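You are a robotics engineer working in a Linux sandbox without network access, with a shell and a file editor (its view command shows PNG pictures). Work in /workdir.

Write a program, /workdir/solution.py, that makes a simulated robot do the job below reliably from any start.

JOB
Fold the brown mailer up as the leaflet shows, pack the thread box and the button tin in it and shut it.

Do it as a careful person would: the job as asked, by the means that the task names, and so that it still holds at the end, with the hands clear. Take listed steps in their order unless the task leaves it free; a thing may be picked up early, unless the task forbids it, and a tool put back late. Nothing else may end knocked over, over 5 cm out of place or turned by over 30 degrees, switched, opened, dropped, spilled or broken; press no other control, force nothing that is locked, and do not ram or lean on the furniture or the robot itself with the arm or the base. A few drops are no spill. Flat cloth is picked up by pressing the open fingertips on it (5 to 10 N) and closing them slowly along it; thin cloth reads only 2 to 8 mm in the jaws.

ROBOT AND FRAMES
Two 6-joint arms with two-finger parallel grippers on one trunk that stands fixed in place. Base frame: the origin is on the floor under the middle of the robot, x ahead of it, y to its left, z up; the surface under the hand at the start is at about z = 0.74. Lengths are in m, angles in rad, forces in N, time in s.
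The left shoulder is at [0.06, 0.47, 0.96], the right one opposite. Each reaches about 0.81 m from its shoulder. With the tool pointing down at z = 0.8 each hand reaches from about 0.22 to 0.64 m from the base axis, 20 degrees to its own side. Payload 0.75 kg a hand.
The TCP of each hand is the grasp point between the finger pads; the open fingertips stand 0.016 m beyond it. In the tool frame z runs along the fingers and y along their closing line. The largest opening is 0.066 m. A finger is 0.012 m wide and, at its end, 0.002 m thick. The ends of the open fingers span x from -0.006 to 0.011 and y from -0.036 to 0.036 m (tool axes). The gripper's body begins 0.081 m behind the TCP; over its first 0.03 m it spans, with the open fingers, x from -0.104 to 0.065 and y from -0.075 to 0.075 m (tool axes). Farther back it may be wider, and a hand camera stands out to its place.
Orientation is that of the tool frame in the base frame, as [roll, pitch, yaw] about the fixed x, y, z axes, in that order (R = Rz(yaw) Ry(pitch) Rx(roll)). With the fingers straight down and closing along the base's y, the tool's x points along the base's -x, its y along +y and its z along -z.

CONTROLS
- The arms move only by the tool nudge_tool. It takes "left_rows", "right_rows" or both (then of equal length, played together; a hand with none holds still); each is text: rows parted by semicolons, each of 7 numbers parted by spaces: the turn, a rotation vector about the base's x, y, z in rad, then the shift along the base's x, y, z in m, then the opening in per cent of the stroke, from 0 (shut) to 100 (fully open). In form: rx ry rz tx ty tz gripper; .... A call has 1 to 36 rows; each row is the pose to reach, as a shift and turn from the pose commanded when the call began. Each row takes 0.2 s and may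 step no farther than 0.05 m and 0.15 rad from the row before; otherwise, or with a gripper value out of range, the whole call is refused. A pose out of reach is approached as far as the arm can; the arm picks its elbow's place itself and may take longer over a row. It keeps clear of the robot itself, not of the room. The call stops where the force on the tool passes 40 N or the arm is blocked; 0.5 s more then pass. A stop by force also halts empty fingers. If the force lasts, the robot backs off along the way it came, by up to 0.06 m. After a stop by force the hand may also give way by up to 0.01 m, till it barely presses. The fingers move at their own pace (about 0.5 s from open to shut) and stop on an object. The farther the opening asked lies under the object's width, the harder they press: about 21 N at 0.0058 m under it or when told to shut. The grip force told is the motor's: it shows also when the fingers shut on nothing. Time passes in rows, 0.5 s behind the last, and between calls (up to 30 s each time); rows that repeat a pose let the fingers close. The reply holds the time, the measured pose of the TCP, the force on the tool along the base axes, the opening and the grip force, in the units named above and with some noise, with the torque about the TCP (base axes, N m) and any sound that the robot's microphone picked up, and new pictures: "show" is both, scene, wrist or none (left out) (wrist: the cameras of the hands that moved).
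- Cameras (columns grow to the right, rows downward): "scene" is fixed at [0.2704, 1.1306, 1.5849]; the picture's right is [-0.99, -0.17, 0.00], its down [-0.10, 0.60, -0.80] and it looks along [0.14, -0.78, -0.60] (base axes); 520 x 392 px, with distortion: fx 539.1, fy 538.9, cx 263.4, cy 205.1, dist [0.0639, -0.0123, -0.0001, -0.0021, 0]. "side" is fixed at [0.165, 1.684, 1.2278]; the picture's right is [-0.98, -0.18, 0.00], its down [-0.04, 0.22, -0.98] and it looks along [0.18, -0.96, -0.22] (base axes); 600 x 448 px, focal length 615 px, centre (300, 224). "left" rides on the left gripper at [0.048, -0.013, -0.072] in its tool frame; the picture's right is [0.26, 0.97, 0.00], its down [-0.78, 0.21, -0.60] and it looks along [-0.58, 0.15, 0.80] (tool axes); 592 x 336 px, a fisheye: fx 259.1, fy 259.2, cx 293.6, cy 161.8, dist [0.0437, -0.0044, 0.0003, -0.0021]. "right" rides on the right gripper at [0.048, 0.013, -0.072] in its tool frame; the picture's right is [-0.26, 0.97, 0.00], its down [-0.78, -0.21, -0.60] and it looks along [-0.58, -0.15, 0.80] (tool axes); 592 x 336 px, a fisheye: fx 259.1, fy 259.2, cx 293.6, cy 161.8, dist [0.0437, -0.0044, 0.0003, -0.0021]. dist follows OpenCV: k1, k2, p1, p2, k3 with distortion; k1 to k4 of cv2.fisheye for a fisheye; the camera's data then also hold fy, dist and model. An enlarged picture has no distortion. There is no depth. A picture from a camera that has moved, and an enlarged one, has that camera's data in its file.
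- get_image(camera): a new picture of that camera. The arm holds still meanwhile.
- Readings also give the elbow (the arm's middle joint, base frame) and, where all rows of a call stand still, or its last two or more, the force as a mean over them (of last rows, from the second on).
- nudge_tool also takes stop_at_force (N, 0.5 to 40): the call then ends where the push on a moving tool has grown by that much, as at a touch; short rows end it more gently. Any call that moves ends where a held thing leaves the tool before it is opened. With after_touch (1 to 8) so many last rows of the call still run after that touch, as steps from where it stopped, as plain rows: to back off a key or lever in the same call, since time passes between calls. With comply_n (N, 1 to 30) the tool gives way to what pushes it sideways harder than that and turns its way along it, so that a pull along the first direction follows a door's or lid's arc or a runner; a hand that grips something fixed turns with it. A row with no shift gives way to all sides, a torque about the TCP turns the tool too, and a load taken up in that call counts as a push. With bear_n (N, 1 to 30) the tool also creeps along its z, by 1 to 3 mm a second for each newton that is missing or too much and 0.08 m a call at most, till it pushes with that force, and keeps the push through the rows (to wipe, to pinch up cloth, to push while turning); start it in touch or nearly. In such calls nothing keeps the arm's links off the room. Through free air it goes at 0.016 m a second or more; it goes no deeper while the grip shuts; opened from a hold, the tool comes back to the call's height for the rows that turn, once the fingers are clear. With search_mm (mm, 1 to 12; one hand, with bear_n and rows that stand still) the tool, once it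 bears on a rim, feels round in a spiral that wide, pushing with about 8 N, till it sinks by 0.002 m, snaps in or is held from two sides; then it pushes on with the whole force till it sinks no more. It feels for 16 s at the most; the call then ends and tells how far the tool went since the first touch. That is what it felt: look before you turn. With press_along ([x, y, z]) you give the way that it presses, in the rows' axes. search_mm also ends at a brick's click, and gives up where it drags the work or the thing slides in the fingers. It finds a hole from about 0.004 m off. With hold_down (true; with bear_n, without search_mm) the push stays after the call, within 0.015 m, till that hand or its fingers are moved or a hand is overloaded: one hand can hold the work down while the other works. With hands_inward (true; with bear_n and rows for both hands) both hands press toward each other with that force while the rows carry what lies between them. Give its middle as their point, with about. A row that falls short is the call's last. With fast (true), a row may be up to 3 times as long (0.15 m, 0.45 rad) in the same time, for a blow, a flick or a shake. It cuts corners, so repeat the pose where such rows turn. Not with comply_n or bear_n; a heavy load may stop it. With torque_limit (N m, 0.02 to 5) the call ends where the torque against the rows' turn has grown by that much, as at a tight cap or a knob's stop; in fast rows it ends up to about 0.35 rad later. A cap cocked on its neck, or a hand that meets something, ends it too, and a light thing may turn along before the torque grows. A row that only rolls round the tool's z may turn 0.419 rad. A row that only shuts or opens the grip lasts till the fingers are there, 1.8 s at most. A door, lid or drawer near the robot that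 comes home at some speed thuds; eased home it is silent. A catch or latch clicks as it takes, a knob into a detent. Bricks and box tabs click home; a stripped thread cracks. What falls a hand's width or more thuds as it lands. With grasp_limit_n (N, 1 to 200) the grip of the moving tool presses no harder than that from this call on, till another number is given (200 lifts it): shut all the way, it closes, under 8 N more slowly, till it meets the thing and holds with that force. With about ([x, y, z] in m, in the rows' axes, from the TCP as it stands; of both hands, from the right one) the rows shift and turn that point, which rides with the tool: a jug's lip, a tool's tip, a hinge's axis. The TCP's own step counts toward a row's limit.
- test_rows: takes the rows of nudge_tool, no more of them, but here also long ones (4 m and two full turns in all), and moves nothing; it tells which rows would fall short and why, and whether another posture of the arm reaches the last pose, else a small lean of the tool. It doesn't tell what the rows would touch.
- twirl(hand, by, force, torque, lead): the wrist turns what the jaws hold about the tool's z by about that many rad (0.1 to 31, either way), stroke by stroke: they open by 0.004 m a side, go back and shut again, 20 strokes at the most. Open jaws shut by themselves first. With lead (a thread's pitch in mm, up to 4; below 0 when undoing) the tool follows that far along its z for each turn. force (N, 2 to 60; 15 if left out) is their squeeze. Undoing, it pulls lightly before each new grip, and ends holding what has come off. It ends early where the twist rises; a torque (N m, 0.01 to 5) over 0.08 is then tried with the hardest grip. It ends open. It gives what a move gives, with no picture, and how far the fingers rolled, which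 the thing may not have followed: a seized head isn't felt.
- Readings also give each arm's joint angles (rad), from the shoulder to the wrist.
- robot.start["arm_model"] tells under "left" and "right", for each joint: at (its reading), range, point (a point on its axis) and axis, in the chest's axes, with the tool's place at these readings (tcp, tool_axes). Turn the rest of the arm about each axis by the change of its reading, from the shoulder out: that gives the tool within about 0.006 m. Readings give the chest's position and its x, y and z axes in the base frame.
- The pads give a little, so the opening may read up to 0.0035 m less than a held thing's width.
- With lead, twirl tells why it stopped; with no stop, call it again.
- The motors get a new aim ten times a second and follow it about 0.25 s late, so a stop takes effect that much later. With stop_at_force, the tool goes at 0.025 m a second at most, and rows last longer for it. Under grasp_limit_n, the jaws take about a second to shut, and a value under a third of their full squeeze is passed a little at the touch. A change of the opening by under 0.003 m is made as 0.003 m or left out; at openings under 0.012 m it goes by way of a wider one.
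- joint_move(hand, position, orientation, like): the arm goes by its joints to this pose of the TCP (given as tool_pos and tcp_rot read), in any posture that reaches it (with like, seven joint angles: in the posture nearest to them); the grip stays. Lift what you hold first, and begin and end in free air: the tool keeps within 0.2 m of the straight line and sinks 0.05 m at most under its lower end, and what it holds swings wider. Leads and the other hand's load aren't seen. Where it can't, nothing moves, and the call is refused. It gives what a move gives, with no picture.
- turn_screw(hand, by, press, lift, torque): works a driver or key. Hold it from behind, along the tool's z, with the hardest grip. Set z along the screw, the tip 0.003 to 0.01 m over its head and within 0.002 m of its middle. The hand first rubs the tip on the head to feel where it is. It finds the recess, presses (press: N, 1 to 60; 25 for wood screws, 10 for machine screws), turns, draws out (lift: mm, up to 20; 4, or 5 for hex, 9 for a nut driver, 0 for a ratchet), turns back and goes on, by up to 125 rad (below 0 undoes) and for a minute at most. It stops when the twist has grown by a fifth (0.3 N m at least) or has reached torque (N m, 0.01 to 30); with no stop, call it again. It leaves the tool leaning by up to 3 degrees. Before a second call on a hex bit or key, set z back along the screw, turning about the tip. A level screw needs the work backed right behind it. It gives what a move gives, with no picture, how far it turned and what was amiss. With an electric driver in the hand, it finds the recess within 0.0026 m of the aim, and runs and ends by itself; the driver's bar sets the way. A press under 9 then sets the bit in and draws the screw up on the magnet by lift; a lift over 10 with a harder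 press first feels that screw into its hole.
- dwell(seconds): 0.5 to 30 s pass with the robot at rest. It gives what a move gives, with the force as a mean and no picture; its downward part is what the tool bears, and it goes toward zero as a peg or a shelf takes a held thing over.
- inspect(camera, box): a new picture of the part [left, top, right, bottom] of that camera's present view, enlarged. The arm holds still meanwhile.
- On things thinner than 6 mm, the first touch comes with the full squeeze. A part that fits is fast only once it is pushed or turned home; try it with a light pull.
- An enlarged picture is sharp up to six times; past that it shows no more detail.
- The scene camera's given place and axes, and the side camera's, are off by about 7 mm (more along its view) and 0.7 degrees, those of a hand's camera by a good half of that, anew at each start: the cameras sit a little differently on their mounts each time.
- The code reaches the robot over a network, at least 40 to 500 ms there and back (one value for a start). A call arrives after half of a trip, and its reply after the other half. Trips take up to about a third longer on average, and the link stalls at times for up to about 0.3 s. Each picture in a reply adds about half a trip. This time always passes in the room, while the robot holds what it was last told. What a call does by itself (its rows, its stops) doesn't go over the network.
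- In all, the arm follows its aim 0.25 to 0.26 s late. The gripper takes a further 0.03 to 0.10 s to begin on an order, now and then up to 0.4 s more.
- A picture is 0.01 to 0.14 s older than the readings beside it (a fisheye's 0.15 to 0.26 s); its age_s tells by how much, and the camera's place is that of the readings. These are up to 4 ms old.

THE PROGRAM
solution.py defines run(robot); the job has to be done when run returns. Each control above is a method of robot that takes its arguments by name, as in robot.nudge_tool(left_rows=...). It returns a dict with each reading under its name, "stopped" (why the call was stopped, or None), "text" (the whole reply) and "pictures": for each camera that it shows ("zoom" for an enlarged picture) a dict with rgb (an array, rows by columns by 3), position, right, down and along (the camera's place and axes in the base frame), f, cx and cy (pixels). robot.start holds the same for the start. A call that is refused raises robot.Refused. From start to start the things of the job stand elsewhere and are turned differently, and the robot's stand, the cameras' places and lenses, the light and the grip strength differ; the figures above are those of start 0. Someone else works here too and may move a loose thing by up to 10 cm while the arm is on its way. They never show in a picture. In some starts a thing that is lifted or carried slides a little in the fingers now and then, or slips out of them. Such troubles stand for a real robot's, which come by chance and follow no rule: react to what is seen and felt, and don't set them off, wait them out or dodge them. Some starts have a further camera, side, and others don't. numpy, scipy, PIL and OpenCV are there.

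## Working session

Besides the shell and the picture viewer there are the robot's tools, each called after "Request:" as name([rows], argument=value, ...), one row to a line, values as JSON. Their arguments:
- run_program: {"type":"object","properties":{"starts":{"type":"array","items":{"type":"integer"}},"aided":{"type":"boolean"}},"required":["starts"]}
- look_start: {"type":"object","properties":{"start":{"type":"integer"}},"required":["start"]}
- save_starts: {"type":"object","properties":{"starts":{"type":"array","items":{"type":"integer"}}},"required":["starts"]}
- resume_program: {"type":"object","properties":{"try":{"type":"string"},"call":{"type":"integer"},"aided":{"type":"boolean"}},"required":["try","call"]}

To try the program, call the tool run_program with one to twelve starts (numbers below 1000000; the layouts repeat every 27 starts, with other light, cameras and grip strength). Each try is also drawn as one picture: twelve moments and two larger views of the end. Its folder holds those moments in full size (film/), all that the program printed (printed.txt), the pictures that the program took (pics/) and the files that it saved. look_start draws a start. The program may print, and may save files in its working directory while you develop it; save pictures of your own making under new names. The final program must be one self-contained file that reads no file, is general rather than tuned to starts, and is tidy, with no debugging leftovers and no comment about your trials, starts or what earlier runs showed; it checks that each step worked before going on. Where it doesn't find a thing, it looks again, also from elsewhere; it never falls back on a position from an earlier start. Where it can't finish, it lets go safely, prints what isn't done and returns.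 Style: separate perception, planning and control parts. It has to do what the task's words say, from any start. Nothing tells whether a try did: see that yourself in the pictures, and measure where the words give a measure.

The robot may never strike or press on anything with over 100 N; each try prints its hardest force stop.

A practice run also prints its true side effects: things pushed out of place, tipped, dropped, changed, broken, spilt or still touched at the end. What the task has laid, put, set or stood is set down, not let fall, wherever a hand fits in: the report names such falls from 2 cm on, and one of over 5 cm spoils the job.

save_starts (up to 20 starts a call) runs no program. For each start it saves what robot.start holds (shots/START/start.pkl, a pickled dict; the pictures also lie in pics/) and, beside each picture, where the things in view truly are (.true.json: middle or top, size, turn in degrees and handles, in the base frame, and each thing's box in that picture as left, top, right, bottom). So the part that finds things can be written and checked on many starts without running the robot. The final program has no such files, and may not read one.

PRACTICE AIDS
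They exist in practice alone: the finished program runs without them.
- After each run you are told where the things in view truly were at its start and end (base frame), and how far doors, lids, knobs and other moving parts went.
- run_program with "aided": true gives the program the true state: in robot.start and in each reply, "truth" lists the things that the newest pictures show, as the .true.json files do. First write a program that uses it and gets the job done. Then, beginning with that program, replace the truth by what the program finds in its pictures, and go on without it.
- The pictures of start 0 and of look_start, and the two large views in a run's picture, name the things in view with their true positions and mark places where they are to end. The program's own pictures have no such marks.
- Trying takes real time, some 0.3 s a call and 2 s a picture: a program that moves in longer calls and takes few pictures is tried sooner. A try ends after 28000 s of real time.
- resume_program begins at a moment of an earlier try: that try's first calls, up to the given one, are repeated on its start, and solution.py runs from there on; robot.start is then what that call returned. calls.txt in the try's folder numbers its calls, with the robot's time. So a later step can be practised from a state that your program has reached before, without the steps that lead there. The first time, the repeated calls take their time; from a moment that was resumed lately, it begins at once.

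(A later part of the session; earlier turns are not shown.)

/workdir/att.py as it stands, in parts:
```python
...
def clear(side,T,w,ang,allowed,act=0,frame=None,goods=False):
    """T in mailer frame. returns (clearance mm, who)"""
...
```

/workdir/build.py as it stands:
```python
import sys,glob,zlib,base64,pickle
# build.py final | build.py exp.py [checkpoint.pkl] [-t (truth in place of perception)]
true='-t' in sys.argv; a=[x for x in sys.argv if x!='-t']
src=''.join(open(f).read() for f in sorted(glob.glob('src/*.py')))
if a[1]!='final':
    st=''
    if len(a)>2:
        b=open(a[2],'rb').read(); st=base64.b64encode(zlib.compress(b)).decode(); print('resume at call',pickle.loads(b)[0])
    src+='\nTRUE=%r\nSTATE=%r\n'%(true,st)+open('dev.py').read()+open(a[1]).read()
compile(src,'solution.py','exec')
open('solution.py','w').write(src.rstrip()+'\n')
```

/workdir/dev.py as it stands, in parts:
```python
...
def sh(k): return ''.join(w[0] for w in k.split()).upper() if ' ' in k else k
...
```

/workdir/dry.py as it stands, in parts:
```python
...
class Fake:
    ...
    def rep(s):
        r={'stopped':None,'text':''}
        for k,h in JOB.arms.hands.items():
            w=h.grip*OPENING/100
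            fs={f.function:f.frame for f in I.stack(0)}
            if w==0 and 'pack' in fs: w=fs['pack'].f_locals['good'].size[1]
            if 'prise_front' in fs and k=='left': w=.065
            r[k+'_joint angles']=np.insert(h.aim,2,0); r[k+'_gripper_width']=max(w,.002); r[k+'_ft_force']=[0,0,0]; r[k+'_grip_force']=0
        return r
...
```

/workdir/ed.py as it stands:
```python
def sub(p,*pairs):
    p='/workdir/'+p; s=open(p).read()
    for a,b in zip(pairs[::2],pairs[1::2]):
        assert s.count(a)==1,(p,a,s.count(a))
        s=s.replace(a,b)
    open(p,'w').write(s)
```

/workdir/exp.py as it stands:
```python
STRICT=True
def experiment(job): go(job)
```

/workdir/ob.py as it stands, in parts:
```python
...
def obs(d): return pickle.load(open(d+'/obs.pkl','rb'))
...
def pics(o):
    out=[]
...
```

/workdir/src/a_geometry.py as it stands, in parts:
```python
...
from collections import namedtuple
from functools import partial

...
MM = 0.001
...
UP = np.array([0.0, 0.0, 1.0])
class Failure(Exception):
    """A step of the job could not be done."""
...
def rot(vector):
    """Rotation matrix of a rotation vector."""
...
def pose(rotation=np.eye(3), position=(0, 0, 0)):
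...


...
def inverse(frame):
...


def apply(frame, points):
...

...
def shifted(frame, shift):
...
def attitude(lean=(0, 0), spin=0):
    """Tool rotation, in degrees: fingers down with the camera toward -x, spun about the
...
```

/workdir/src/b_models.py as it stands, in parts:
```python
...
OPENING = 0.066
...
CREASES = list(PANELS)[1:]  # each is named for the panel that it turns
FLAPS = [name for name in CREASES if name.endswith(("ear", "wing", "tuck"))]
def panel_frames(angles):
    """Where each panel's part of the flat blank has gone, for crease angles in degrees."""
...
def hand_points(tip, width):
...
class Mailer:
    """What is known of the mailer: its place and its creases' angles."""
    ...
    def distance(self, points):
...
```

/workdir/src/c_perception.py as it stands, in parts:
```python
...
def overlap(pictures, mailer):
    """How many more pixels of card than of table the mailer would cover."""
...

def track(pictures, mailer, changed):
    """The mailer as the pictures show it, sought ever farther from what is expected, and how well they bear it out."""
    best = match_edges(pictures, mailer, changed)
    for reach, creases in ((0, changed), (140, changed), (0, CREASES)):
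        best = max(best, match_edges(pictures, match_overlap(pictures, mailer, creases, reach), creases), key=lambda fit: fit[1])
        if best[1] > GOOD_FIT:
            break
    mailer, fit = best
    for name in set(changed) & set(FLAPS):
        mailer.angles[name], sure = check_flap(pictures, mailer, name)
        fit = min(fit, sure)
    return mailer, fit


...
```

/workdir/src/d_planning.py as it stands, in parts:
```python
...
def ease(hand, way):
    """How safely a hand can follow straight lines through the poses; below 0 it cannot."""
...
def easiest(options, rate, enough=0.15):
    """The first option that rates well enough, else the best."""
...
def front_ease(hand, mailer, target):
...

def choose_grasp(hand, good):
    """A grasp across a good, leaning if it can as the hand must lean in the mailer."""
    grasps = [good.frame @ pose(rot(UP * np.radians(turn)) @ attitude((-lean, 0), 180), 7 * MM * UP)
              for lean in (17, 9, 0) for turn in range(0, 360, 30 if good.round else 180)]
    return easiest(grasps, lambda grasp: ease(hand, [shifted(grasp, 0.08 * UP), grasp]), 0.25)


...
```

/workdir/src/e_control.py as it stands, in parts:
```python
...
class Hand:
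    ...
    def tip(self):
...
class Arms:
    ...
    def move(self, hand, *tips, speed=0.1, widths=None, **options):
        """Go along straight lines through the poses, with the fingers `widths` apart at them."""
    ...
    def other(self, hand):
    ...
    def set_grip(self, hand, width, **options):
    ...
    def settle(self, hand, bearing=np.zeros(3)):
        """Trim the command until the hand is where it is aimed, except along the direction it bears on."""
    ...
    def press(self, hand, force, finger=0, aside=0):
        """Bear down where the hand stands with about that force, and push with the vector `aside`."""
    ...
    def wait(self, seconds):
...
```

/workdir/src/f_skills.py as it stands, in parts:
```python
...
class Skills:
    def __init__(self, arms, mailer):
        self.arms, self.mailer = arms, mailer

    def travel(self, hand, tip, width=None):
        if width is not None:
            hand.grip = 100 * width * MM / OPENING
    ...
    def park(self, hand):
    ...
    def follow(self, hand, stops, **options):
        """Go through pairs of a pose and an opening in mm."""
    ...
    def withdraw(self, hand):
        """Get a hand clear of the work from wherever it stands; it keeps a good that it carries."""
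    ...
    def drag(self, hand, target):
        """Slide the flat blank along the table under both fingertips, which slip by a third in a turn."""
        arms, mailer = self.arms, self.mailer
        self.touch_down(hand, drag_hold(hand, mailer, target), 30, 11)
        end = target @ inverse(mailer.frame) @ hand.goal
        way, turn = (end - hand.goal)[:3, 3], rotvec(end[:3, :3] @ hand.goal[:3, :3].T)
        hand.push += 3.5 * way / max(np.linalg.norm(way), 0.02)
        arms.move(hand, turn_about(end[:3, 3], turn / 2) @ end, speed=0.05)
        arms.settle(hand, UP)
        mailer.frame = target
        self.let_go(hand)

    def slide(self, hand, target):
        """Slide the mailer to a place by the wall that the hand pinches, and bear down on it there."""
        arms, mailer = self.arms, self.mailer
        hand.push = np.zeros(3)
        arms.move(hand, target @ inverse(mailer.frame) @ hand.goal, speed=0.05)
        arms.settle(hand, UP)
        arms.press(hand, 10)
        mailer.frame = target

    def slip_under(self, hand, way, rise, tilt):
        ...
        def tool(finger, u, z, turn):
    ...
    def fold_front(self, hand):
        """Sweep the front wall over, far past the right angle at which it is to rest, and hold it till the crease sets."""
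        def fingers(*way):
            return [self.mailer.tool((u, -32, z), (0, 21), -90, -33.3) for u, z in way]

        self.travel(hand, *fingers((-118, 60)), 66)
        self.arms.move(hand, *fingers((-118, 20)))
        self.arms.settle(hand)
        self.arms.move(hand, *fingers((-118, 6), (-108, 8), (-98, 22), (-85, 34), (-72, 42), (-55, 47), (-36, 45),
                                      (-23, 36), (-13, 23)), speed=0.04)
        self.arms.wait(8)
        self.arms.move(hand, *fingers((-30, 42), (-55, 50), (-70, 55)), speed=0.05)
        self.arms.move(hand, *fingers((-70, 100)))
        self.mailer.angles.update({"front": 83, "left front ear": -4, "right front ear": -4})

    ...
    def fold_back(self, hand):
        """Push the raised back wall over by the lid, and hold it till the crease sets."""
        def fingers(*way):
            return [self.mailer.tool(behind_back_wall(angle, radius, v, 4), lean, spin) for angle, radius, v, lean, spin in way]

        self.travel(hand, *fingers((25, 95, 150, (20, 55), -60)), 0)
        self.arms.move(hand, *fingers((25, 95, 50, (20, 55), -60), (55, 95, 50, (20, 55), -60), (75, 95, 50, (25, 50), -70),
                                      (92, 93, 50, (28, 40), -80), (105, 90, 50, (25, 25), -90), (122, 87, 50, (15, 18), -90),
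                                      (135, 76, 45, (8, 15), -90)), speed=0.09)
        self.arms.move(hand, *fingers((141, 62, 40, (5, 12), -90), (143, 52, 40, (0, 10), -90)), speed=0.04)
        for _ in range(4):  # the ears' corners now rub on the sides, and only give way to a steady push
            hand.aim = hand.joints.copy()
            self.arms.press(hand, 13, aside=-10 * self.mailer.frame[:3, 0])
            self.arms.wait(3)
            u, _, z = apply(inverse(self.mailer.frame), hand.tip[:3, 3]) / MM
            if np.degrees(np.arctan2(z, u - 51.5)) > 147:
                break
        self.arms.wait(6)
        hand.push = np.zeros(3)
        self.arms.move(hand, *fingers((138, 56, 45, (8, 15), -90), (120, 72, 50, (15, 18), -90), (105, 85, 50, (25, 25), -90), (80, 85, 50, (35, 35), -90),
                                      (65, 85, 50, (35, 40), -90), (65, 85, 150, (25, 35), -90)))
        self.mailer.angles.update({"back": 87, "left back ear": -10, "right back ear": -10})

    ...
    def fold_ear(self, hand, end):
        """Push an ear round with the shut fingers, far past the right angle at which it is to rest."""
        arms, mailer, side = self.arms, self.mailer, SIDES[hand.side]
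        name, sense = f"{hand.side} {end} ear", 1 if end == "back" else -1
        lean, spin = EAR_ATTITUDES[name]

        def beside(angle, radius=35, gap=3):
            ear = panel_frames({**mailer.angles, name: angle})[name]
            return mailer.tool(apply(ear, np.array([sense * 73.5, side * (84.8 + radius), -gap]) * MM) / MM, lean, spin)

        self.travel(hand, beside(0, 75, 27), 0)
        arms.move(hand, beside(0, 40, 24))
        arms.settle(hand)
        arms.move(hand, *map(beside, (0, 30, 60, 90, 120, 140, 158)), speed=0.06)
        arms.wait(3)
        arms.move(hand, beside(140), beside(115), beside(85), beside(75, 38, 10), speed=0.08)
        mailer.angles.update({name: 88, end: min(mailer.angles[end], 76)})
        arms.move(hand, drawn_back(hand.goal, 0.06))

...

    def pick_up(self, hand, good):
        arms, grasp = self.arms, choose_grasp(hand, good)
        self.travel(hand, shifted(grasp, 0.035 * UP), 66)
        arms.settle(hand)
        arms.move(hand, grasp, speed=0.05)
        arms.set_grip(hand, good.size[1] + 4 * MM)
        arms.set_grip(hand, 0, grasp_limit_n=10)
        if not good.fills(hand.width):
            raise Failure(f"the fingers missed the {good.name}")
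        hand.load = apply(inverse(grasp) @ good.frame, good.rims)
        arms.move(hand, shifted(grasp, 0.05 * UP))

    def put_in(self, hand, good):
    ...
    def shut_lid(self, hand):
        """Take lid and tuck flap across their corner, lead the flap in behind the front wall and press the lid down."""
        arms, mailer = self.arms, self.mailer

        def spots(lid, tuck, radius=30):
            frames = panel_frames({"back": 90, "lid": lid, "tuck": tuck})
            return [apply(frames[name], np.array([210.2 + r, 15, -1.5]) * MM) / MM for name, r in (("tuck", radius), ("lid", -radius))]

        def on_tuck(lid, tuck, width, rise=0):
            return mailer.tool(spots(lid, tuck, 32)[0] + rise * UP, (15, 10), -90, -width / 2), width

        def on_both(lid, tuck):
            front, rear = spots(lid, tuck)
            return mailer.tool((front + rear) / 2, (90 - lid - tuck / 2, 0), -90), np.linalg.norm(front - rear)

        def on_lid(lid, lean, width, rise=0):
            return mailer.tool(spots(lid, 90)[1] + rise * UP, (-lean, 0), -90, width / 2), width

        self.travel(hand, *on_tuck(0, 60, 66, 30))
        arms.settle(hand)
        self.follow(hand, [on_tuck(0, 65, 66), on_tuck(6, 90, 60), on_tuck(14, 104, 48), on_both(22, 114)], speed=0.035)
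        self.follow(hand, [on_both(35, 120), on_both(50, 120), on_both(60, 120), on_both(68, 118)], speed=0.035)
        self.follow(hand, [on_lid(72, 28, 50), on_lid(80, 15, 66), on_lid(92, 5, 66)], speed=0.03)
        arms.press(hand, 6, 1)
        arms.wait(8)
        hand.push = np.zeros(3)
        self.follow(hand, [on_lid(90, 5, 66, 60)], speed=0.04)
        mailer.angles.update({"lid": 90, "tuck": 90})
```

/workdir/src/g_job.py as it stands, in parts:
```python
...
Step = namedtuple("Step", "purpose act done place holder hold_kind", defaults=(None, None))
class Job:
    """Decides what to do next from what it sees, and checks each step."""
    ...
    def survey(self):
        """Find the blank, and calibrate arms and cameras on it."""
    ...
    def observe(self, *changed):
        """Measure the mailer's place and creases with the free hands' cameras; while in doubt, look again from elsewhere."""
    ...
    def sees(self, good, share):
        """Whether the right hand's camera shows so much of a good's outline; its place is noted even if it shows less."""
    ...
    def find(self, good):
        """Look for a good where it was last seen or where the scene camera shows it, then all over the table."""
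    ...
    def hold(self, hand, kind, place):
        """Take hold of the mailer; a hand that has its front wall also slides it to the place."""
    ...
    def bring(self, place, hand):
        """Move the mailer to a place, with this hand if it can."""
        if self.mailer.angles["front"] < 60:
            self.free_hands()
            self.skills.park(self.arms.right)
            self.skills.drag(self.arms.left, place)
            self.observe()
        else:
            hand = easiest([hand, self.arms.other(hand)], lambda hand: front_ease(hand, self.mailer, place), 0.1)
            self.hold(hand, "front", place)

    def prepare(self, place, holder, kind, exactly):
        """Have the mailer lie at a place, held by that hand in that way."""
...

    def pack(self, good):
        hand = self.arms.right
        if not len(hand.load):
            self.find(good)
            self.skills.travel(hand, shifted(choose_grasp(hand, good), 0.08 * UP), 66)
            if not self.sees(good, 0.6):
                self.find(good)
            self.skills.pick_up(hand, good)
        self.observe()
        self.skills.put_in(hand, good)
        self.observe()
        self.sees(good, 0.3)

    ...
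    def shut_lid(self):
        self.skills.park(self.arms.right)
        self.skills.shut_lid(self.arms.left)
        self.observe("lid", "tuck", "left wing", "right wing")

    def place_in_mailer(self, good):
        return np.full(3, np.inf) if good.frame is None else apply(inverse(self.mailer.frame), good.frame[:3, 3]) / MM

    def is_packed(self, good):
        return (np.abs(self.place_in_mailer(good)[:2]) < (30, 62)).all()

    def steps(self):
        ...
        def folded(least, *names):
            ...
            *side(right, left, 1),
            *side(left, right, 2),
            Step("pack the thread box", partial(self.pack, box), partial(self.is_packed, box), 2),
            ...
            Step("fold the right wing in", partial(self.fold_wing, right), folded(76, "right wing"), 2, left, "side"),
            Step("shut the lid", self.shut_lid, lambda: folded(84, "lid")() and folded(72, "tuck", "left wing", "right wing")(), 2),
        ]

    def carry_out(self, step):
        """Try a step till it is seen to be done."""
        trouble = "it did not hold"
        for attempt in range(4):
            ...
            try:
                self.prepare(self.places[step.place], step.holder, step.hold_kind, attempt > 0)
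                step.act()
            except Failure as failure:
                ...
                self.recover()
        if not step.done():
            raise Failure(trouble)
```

```bash
cd /workdir && python3 - <<'E'
from ed import sub
sub('src/f_skills.py',
'''        for _ in range(4):  # the ears' corners now rub on the sides, and only give way to a steady push
            hand.aim = hand.joints.copy()
            self.arms.press(hand, 13, aside=-10 * self.mailer.frame[:3, 0])
            self.arms.wait(3)
            u, _, z = apply(inverse(self.mailer.frame), hand.tip[:3, 3]) / MM
            if np.degrees(np.arctan2(z, u - 51.5)) > 147:
                break
        self.arms.wait(6)
''','''        for _ in range(5):  # the ears' corners now rub on the sides, and only give way to a steady push
            hand.aim = hand.joints.copy()
            self.arms.press(hand, 13, aside=-8 * self.mailer.frame[:3, 0])
            self.arms.wait(2)
            if (hand.tip - self.mailer.frame)[2, 3] < 31 * MM:
                break
        self.arms.wait(5)
''',
'''"left back ear": -10, "right back ear": -10}''','''"left back ear": -16, "right back ear": -16}''',
'''"left front ear": -4, "right front ear": -4}''','''"left front ear": -8, "right front ear": -8}''',
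'''        self.travel(hand, beside(0, 75, 27), 0)
        arms.move(hand, beside(0, 40, 24))
        arms.settle(hand)
        arms.move(hand, *map(beside, (0, 30, 60, 90, 120, 140, 158)), speed=0.06)
''','''        start = np.clip(mailer.angles[name], -30, 0)
        self.travel(hand, beside(start, 75, 22), 0)
        arms.move(hand, beside(start, 38, 20))
        arms.settle(hand)
        arms.move(hand, *map(beside, (start, 10, 35, 60, 90, 120, 140, 158)), speed=0.06)
''',
'''    def pick_up(self, hand, good):
        arms, grasp = self.arms, choose_grasp(hand, good)
''','''    def pick_up(self, hand, good):
        arms, grasp = self.arms, choose_grasp(hand, good, self.mailer)
''',
'''        self.follow(hand, [on_lid(72, 28, 50), on_lid(80, 15, 66), on_lid(92, 5, 66)], speed=0.03)
        arms.press(hand, 6, 1)
        arms.wait(8)
        hand.push = np.zeros(3)
        self.follow(hand, [on_lid(90, 5, 66, 60)], speed=0.04)
        mailer.angles.update({"lid": 90, "tuck": 90})
''','''        self.follow(hand, [on_lid(72, 28, 50), on_lid(80, 15, 66)], speed=0.03)
        self.press_lid(hand)

    def press_lid(self, hand):
        """Press the lid down with one finger, and hold it till its crease sets."""
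        self.arms.move(hand, on_lid(self.mailer, 92, 5)[0], speed=0.03)
        self.arms.press(hand, 6, 1)
        self.arms.wait(8)
        hand.push = np.zeros(3)
        self.arms.move(hand, shifted(hand.goal, 0.06 * UP), speed=0.04)
        self.mailer.angles.update({"lid": 90, "tuck": 90})
''',
'''        arms, mailer = self.arms, self.mailer

        def spots(lid, tuck, radius=30):
            frames = panel_frames({"back": 90, "lid": lid, "tuck": tuck})
            return [apply(frames[name], np.array([210.2 + r, 15, -1.5]) * MM) / MM for name, r in (("tuck", radius), ("lid", -radius))]

        def on_tuck(lid, tuck, width, rise=0):
            return mailer.tool(spots(lid, tuck, 32)[0] + rise * UP, (15, 10), -90, -width / 2), width

        def on_both(lid, tuck):
            front, rear = spots(lid, tuck)
            return mailer.tool((front + rear) / 2, (90 - lid - tuck / 2, 0), -90), np.linalg.norm(front - rear)

        def on_lid(lid, lean, width, rise=0):
            return mailer.tool(spots(lid, 90)[1] + rise * UP, (-lean, 0), -90, width / 2), width

        self.travel(hand, *on_tuck(0, 60, 66, 30))
        arms.settle(hand)
''','''        mailer = self.mailer

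        def on_tuck(lid, tuck, width, rise=0):
            return mailer.tool(corner_spots(lid, tuck, 32)[0] + rise * UP, (15, 10), -90, -width / 2), width

        def on_both(lid, tuck):
            front, rear = corner_spots(lid, tuck)
            return mailer.tool((front + rear) / 2, (90 - lid - tuck / 2, 0), -90), np.linalg.norm(front - rear)

        self.travel(hand, *on_tuck(0, 60, 66, 30))
        self.arms.settle(hand)
''',
'''[on_lid(72, 28, 50), on_lid(80, 15, 66)]''','''[on_lid(mailer, 72, 28, 50), on_lid(mailer, 80, 15)]''')
sub('src/d_planning.py',
'''def choose_grasp(hand, good):
    """A grasp across a good, leaning if it can as the hand must lean in the mailer."""
    grasps = [good.frame @ pose(rot(UP * np.radians(turn)) @ attitude((-lean, 0), 180), 7 * MM * UP)
              for lean in (17, 9, 0) for turn in range(0, 360, 30 if good.round else 180)]
    return easiest(grasps, lambda grasp: ease(hand, [shifted(grasp, 0.08 * UP), grasp]), 0.25)
''','''def grasps_of(good):
    """Grasps across a good, first those that lean as the hand must lean in the mailer."""
    return [good.frame @ pose(rot(UP * np.radians(turn)) @ attitude((-lean, 0), 180), 7 * MM * UP)
            for lean in (17, 9, 0) for turn in range(0, 360, 30 if good.round else 180)]


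def grasp_ease(hand, mailer, grasp):
    """How safely a hand can come down to a grasp, past the mailer."""
    way = [shifted(grasp, rise * UP) for rise in (0.08, 0.04, 0)]
    return min(ease(hand, way), 15 * (min(mailer.distance(hand_points(tip, OPENING)).min() for tip in way) - 0.01))


def choose_grasp(hand, good, mailer):
    return easiest(grasps_of(good), partial(grasp_ease, hand, mailer), 0.25)


def corner_spots(lid, tuck, radius=30):
    """Spots in mm on the outer faces of tuck flap and lid, near their crease, when they stand at those angles."""
    frames = panel_frames({"back": 90, "lid": lid, "tuck": tuck})
    return [apply(frames[name], np.array([210.2 + r, 15, -1.5]) * MM) / MM for name, r in (("tuck", radius), ("lid", -radius))]


def on_lid(mailer, lid, lean, width=66):
    """A pose with the rear finger on the lid, and the opening in mm."""
    return mailer.tool(corner_spots(lid, 90)[1], (-lean, 0), -90, width / 2), width
''')
sub('src/c_perception.py',
'''    mailer, fit = best
    for name in set(changed) & set(FLAPS):
''','''    mailer, fit = best
    if mailer.angles["lid"] > 60:
        mailer.angles["lid"] = check_lid(pictures, mailer)
        return mailer, fit
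    for name in set(changed) & set(FLAPS):
''',
'''def track(pictures''','''def check_lid(pictures, mailer):
    """The angle of a lid that is nearly shut, from the card that shows beyond the walls."""
    return max(range(60, 91, 2), key=lambda angle: overlap(pictures, Mailer(mailer.frame, {**mailer.angles, "lid": angle})) + 5 * angle)


def track(pictures''')
sub('src/g_job.py',
'''    def pack(self, good):
        hand = self.arms.right
        if not len(hand.load):
            self.find(good)
            self.skills.travel(hand, shifted(choose_grasp(hand, good), 0.08 * UP), 66)
            if not self.sees(good, 0.6):
                self.find(good)
            self.skills.pick_up(hand, good)
        self.observe()
''','''    def fetch(self, good):
        """Pick a good up; if the mailer stands too near it, the other hand takes that aside meanwhile."""
        hand = self.arms.right
        self.find(good)
        if max(grasp_ease(hand, self.mailer, grasp) for grasp in grasps_of(good)) < 0.08:
            self.hold(self.arms.left, "front", self.places[1])
        self.skills.travel(hand, shifted(choose_grasp(hand, good, self.mailer), 0.08 * UP), 66)
        if not self.sees(good, 0.6):
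            self.find(good)
        self.skills.pick_up(hand, good)
        if self.holder is not None:
            self.skills.travel(hand, shifted(hand.goal, [0, -0.1, 0.03]))
            self.prepare(self.places[2], None, None, False)

    def pack(self, good):
        hand = self.arms.right
        if not len(hand.load):
            self.fetch(good)
        self.observe()
''',
'''            hand = easiest([hand, self.arms.other(hand)], lambda hand: front_ease(hand, self.mailer, place), 0.1)
''','''            hands = [hand for hand in (hand, self.arms.other(hand)) if not len(hand.load)]
            hand = easiest(hands, lambda hand: front_ease(hand, self.mailer, place), 0.1)
''',
'''        self.skills.shut_lid(self.arms.left)
        self.observe("lid", "tuck", "left wing", "right wing")
''','''        self.skills.shut_lid(self.arms.left)
        self.observe("lid", "tuck", "left wing", "right wing")

    def press_lid(self):
        hand = self.arms.left
        self.skills.travel(hand, shifted(on_lid(self.mailer, self.mailer.angles["lid"], 5)[0], 0.02 * UP), 66)
        self.skills.press_lid(hand)
        self.observe("lid")
''',
'''            Step("shut the lid", self.shut_lid, lambda: folded(84, "lid")() and folded(72, "tuck", "left wing", "right wing")(), 2),
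''','''            Step("shut the lid", self.shut_lid, folded(66, "lid", "tuck", "left wing", "right wing"), 2),
            Step("press the lid home", self.press_lid, folded(85, "lid"), None),
''',
'''                self.prepare(self.places[step.place], step.holder, step.hold_kind, attempt > 0)
''','''                if step.place is not None:
                    self.prepare(self.places[step.place], step.holder, step.hold_kind, attempt > 0)
''',
'''        if not step.done():
            raise Failure(trouble)
''','''        if not step.done():
            raise Failure(trouble)

    def give_up(self):
        """Set down what is carried, let go and get the hands clear."""
        for hand in self.arms.hands.values():
            with suppress(Failure):
                self.skills.withdraw(hand)
                if len(hand.load):
                    self.skills.put_back(hand)
                self.skills.park(hand)


def run(robot):
    job = Job(robot)
    steps = job.steps()
    try:
        job.survey()
        job.observe()
        while steps:
            job.carry_out(steps[0])
            steps.pop(0)
    except Failure as failure:
        job.give_up()
        print(f"Stopped, because {failure}. Not done: {'; '.join(step.purpose for step in steps)}.")
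    else:
        print("The mailer is folded, packed and shut.")
''')
sub('src/a_geometry.py','from functools import partial','from contextlib import suppress\nfrom functools import partial')
sub('src/f_skills.py','''        hand.load = apply(inverse(grasp) @ good.frame, good.rims)
        arms.move(hand, shifted(grasp, 0.05 * UP))
''','''        hand.load, self.last_grasp = apply(inverse(grasp) @ good.frame, good.rims), grasp
        arms.move(hand, shifted(grasp, 0.05 * UP))

    def put_back(self, hand):
        """Set the held good down where it was picked up."""
        self.travel(hand, shifted(self.last_grasp, 0.05 * UP))
        self.arms.move(hand, self.last_grasp, speed=0.04)
        hand.load = np.zeros((0, 3))
        self.arms.set_grip(hand, OPENING)
        self.arms.move(hand, shifted(self.last_grasp, 0.06 * UP))
''',
'''        self.arms, self.mailer = arms, mailer

    def travel''','''        self.arms, self.mailer = arms, mailer
        self.last_grasp = None

    def travel''')
E
python3 trk.py '063_start20' 50 53; python3 - <<'E'
import sys; sys.path.insert(0,'/workdir')
from trk import *
O=obs('/workdir/runs/063_start20')
for k in(50,52,53):
    o=O[k]; P=pics(o); M=Mailer(o['frame'],{n:o['angles'][n] for n in CREASES}); m,q=track(P,M,o['changed'])
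    b=overlap(P,m); print([(a,round(overlap(P,Mailer(m.frame,{**m.angles,'lid':a}))-b)) for a in range(70,94,2)],{sh(n):round(a) for n,a in m.angles.items()})
E
```

```text
ns/063_start20
50 lr 0.7s q0.91 ['lid', 'tuck', 'LW', 'RW'] d(-1.2 -3.6 -0.7) LT=91/83 LI=90/96 LFE=83/89 LBE=93/90 LW=84/89 RT=91/82 RI=90/97 RFE=83/89 RW=86/89
51 r 0.2s q0.95 [] d(-0.8 -2.2 -0.2) LT=91/83 LI=90/96 LFE=83/89 LBE=93/90 LW=108/89 RFE=83/89 RW=111/89
52 lr 0.4s q0.95 [] d(0.1 -2.3 -0.8) LT=91/83 LI=90/96 LFE=84/89 LBE=93/90 LW=108/89 RT=91/82 RI=90/97 RW=111/89
53 lr 0.7s q0.95 ['lid', 'tuck', 'LW', 'RW'] d(-0.0 -3.0 -0.4) LT=91/83 LI=90/96 LFE=83/89 LBE=93/90 LW=102/89 RT=91/82 RI=90/97 RFE=83/89 RW=104/89
[(70, -2134), (72, -1691), (74, -1231), (76, -791), (78, -294), (80, -165), (82, -51), (84, -10), (86, -5), (88, 0), (90, 0), (92, 0)] {'front': 90, 'back': 92, 'lid': 90, 'tuck': 89, 'LO': 91, 'LT': 91, 'LI': 90, 'LFE': 83, 'LBE': 93, 'LW': 84, 'RO': 90, 'RT': 91, 'RI': 90, 'RFE': 83, 'RBE': 88, 'RW': 86}
[(70, -2544), (72, -2108), (74, -1680), (76, -1190), (78, -766), (80, -421), (82, -109), (84, -15), (86, -7), (88, -2), (90, 0), (92, 0)] {'front': 90, 'back': 91, 'lid': 90, 'tuck': 88, 'LO': 91, 'LT': 91, 'LI': 90, 'LFE': 84, 'LBE': 93, 'LW': 108, 'RO': 91, 'RT': 91, 'RI': 90, 'RFE': 82, 'RBE': 88, 'RW': 111}
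[(70, -2528), (72, -2118), (74, -1670), (76, -1184), (78, -736), (80, -355), (82, -85), (84, -19), (86, -11), (88, 0), (90, 0), (92, 0)] {'front': 90, 'back': 92, 'lid': 90, 'tuck': 87, 'LO': 91, 'LT': 91, 'LI': 90, 'LFE': 83, 'LBE': 93, 'LW': 102, 'RO': 90, 'RT': 91, 'RI': 90, 'RFE': 83, 'RBE': 88, 'RW': 104}
```

```bash
cd /workdir && sed -i "s/if w==0 and 'pack' in fs/if w==0 and 'pack' in fs and k=='right'/" dry.py && (python3 dry.py 7 2>&1 | tail -12 & python3 dry.py 8 2>&1 | tail -3; wait)
```

```text
7 done 640 s
  7 fold_ear 1411  right margin 0.06 gap 99 
  7 fold_ear 1413  right margin 0.08 gap 99 
8 done 667 s
```

```bash
cd /workdir && sed 's/for g in job.goods: x=t\[g.name\]; g.frame=flat_pose(\*x\[.centre.\]\[:2\],/for g in job.goods: x=t[g.name]; g.frame=flat_pose(x["centre"][0],x["centre"][1]+.03,/' dry.py > t.py && python3 t.py 7 -c 2>&1 | grep -E '^ +(12|13|14) |done|FAIL' | cut -c1-200; python3 build.py exp.py
```

```text
7 done 666 s
```

```bash
cd /workdir && echo 'def experiment(job): go(job)' > exp.py && python3 build.py exp.py
```

```text
(no output)
```

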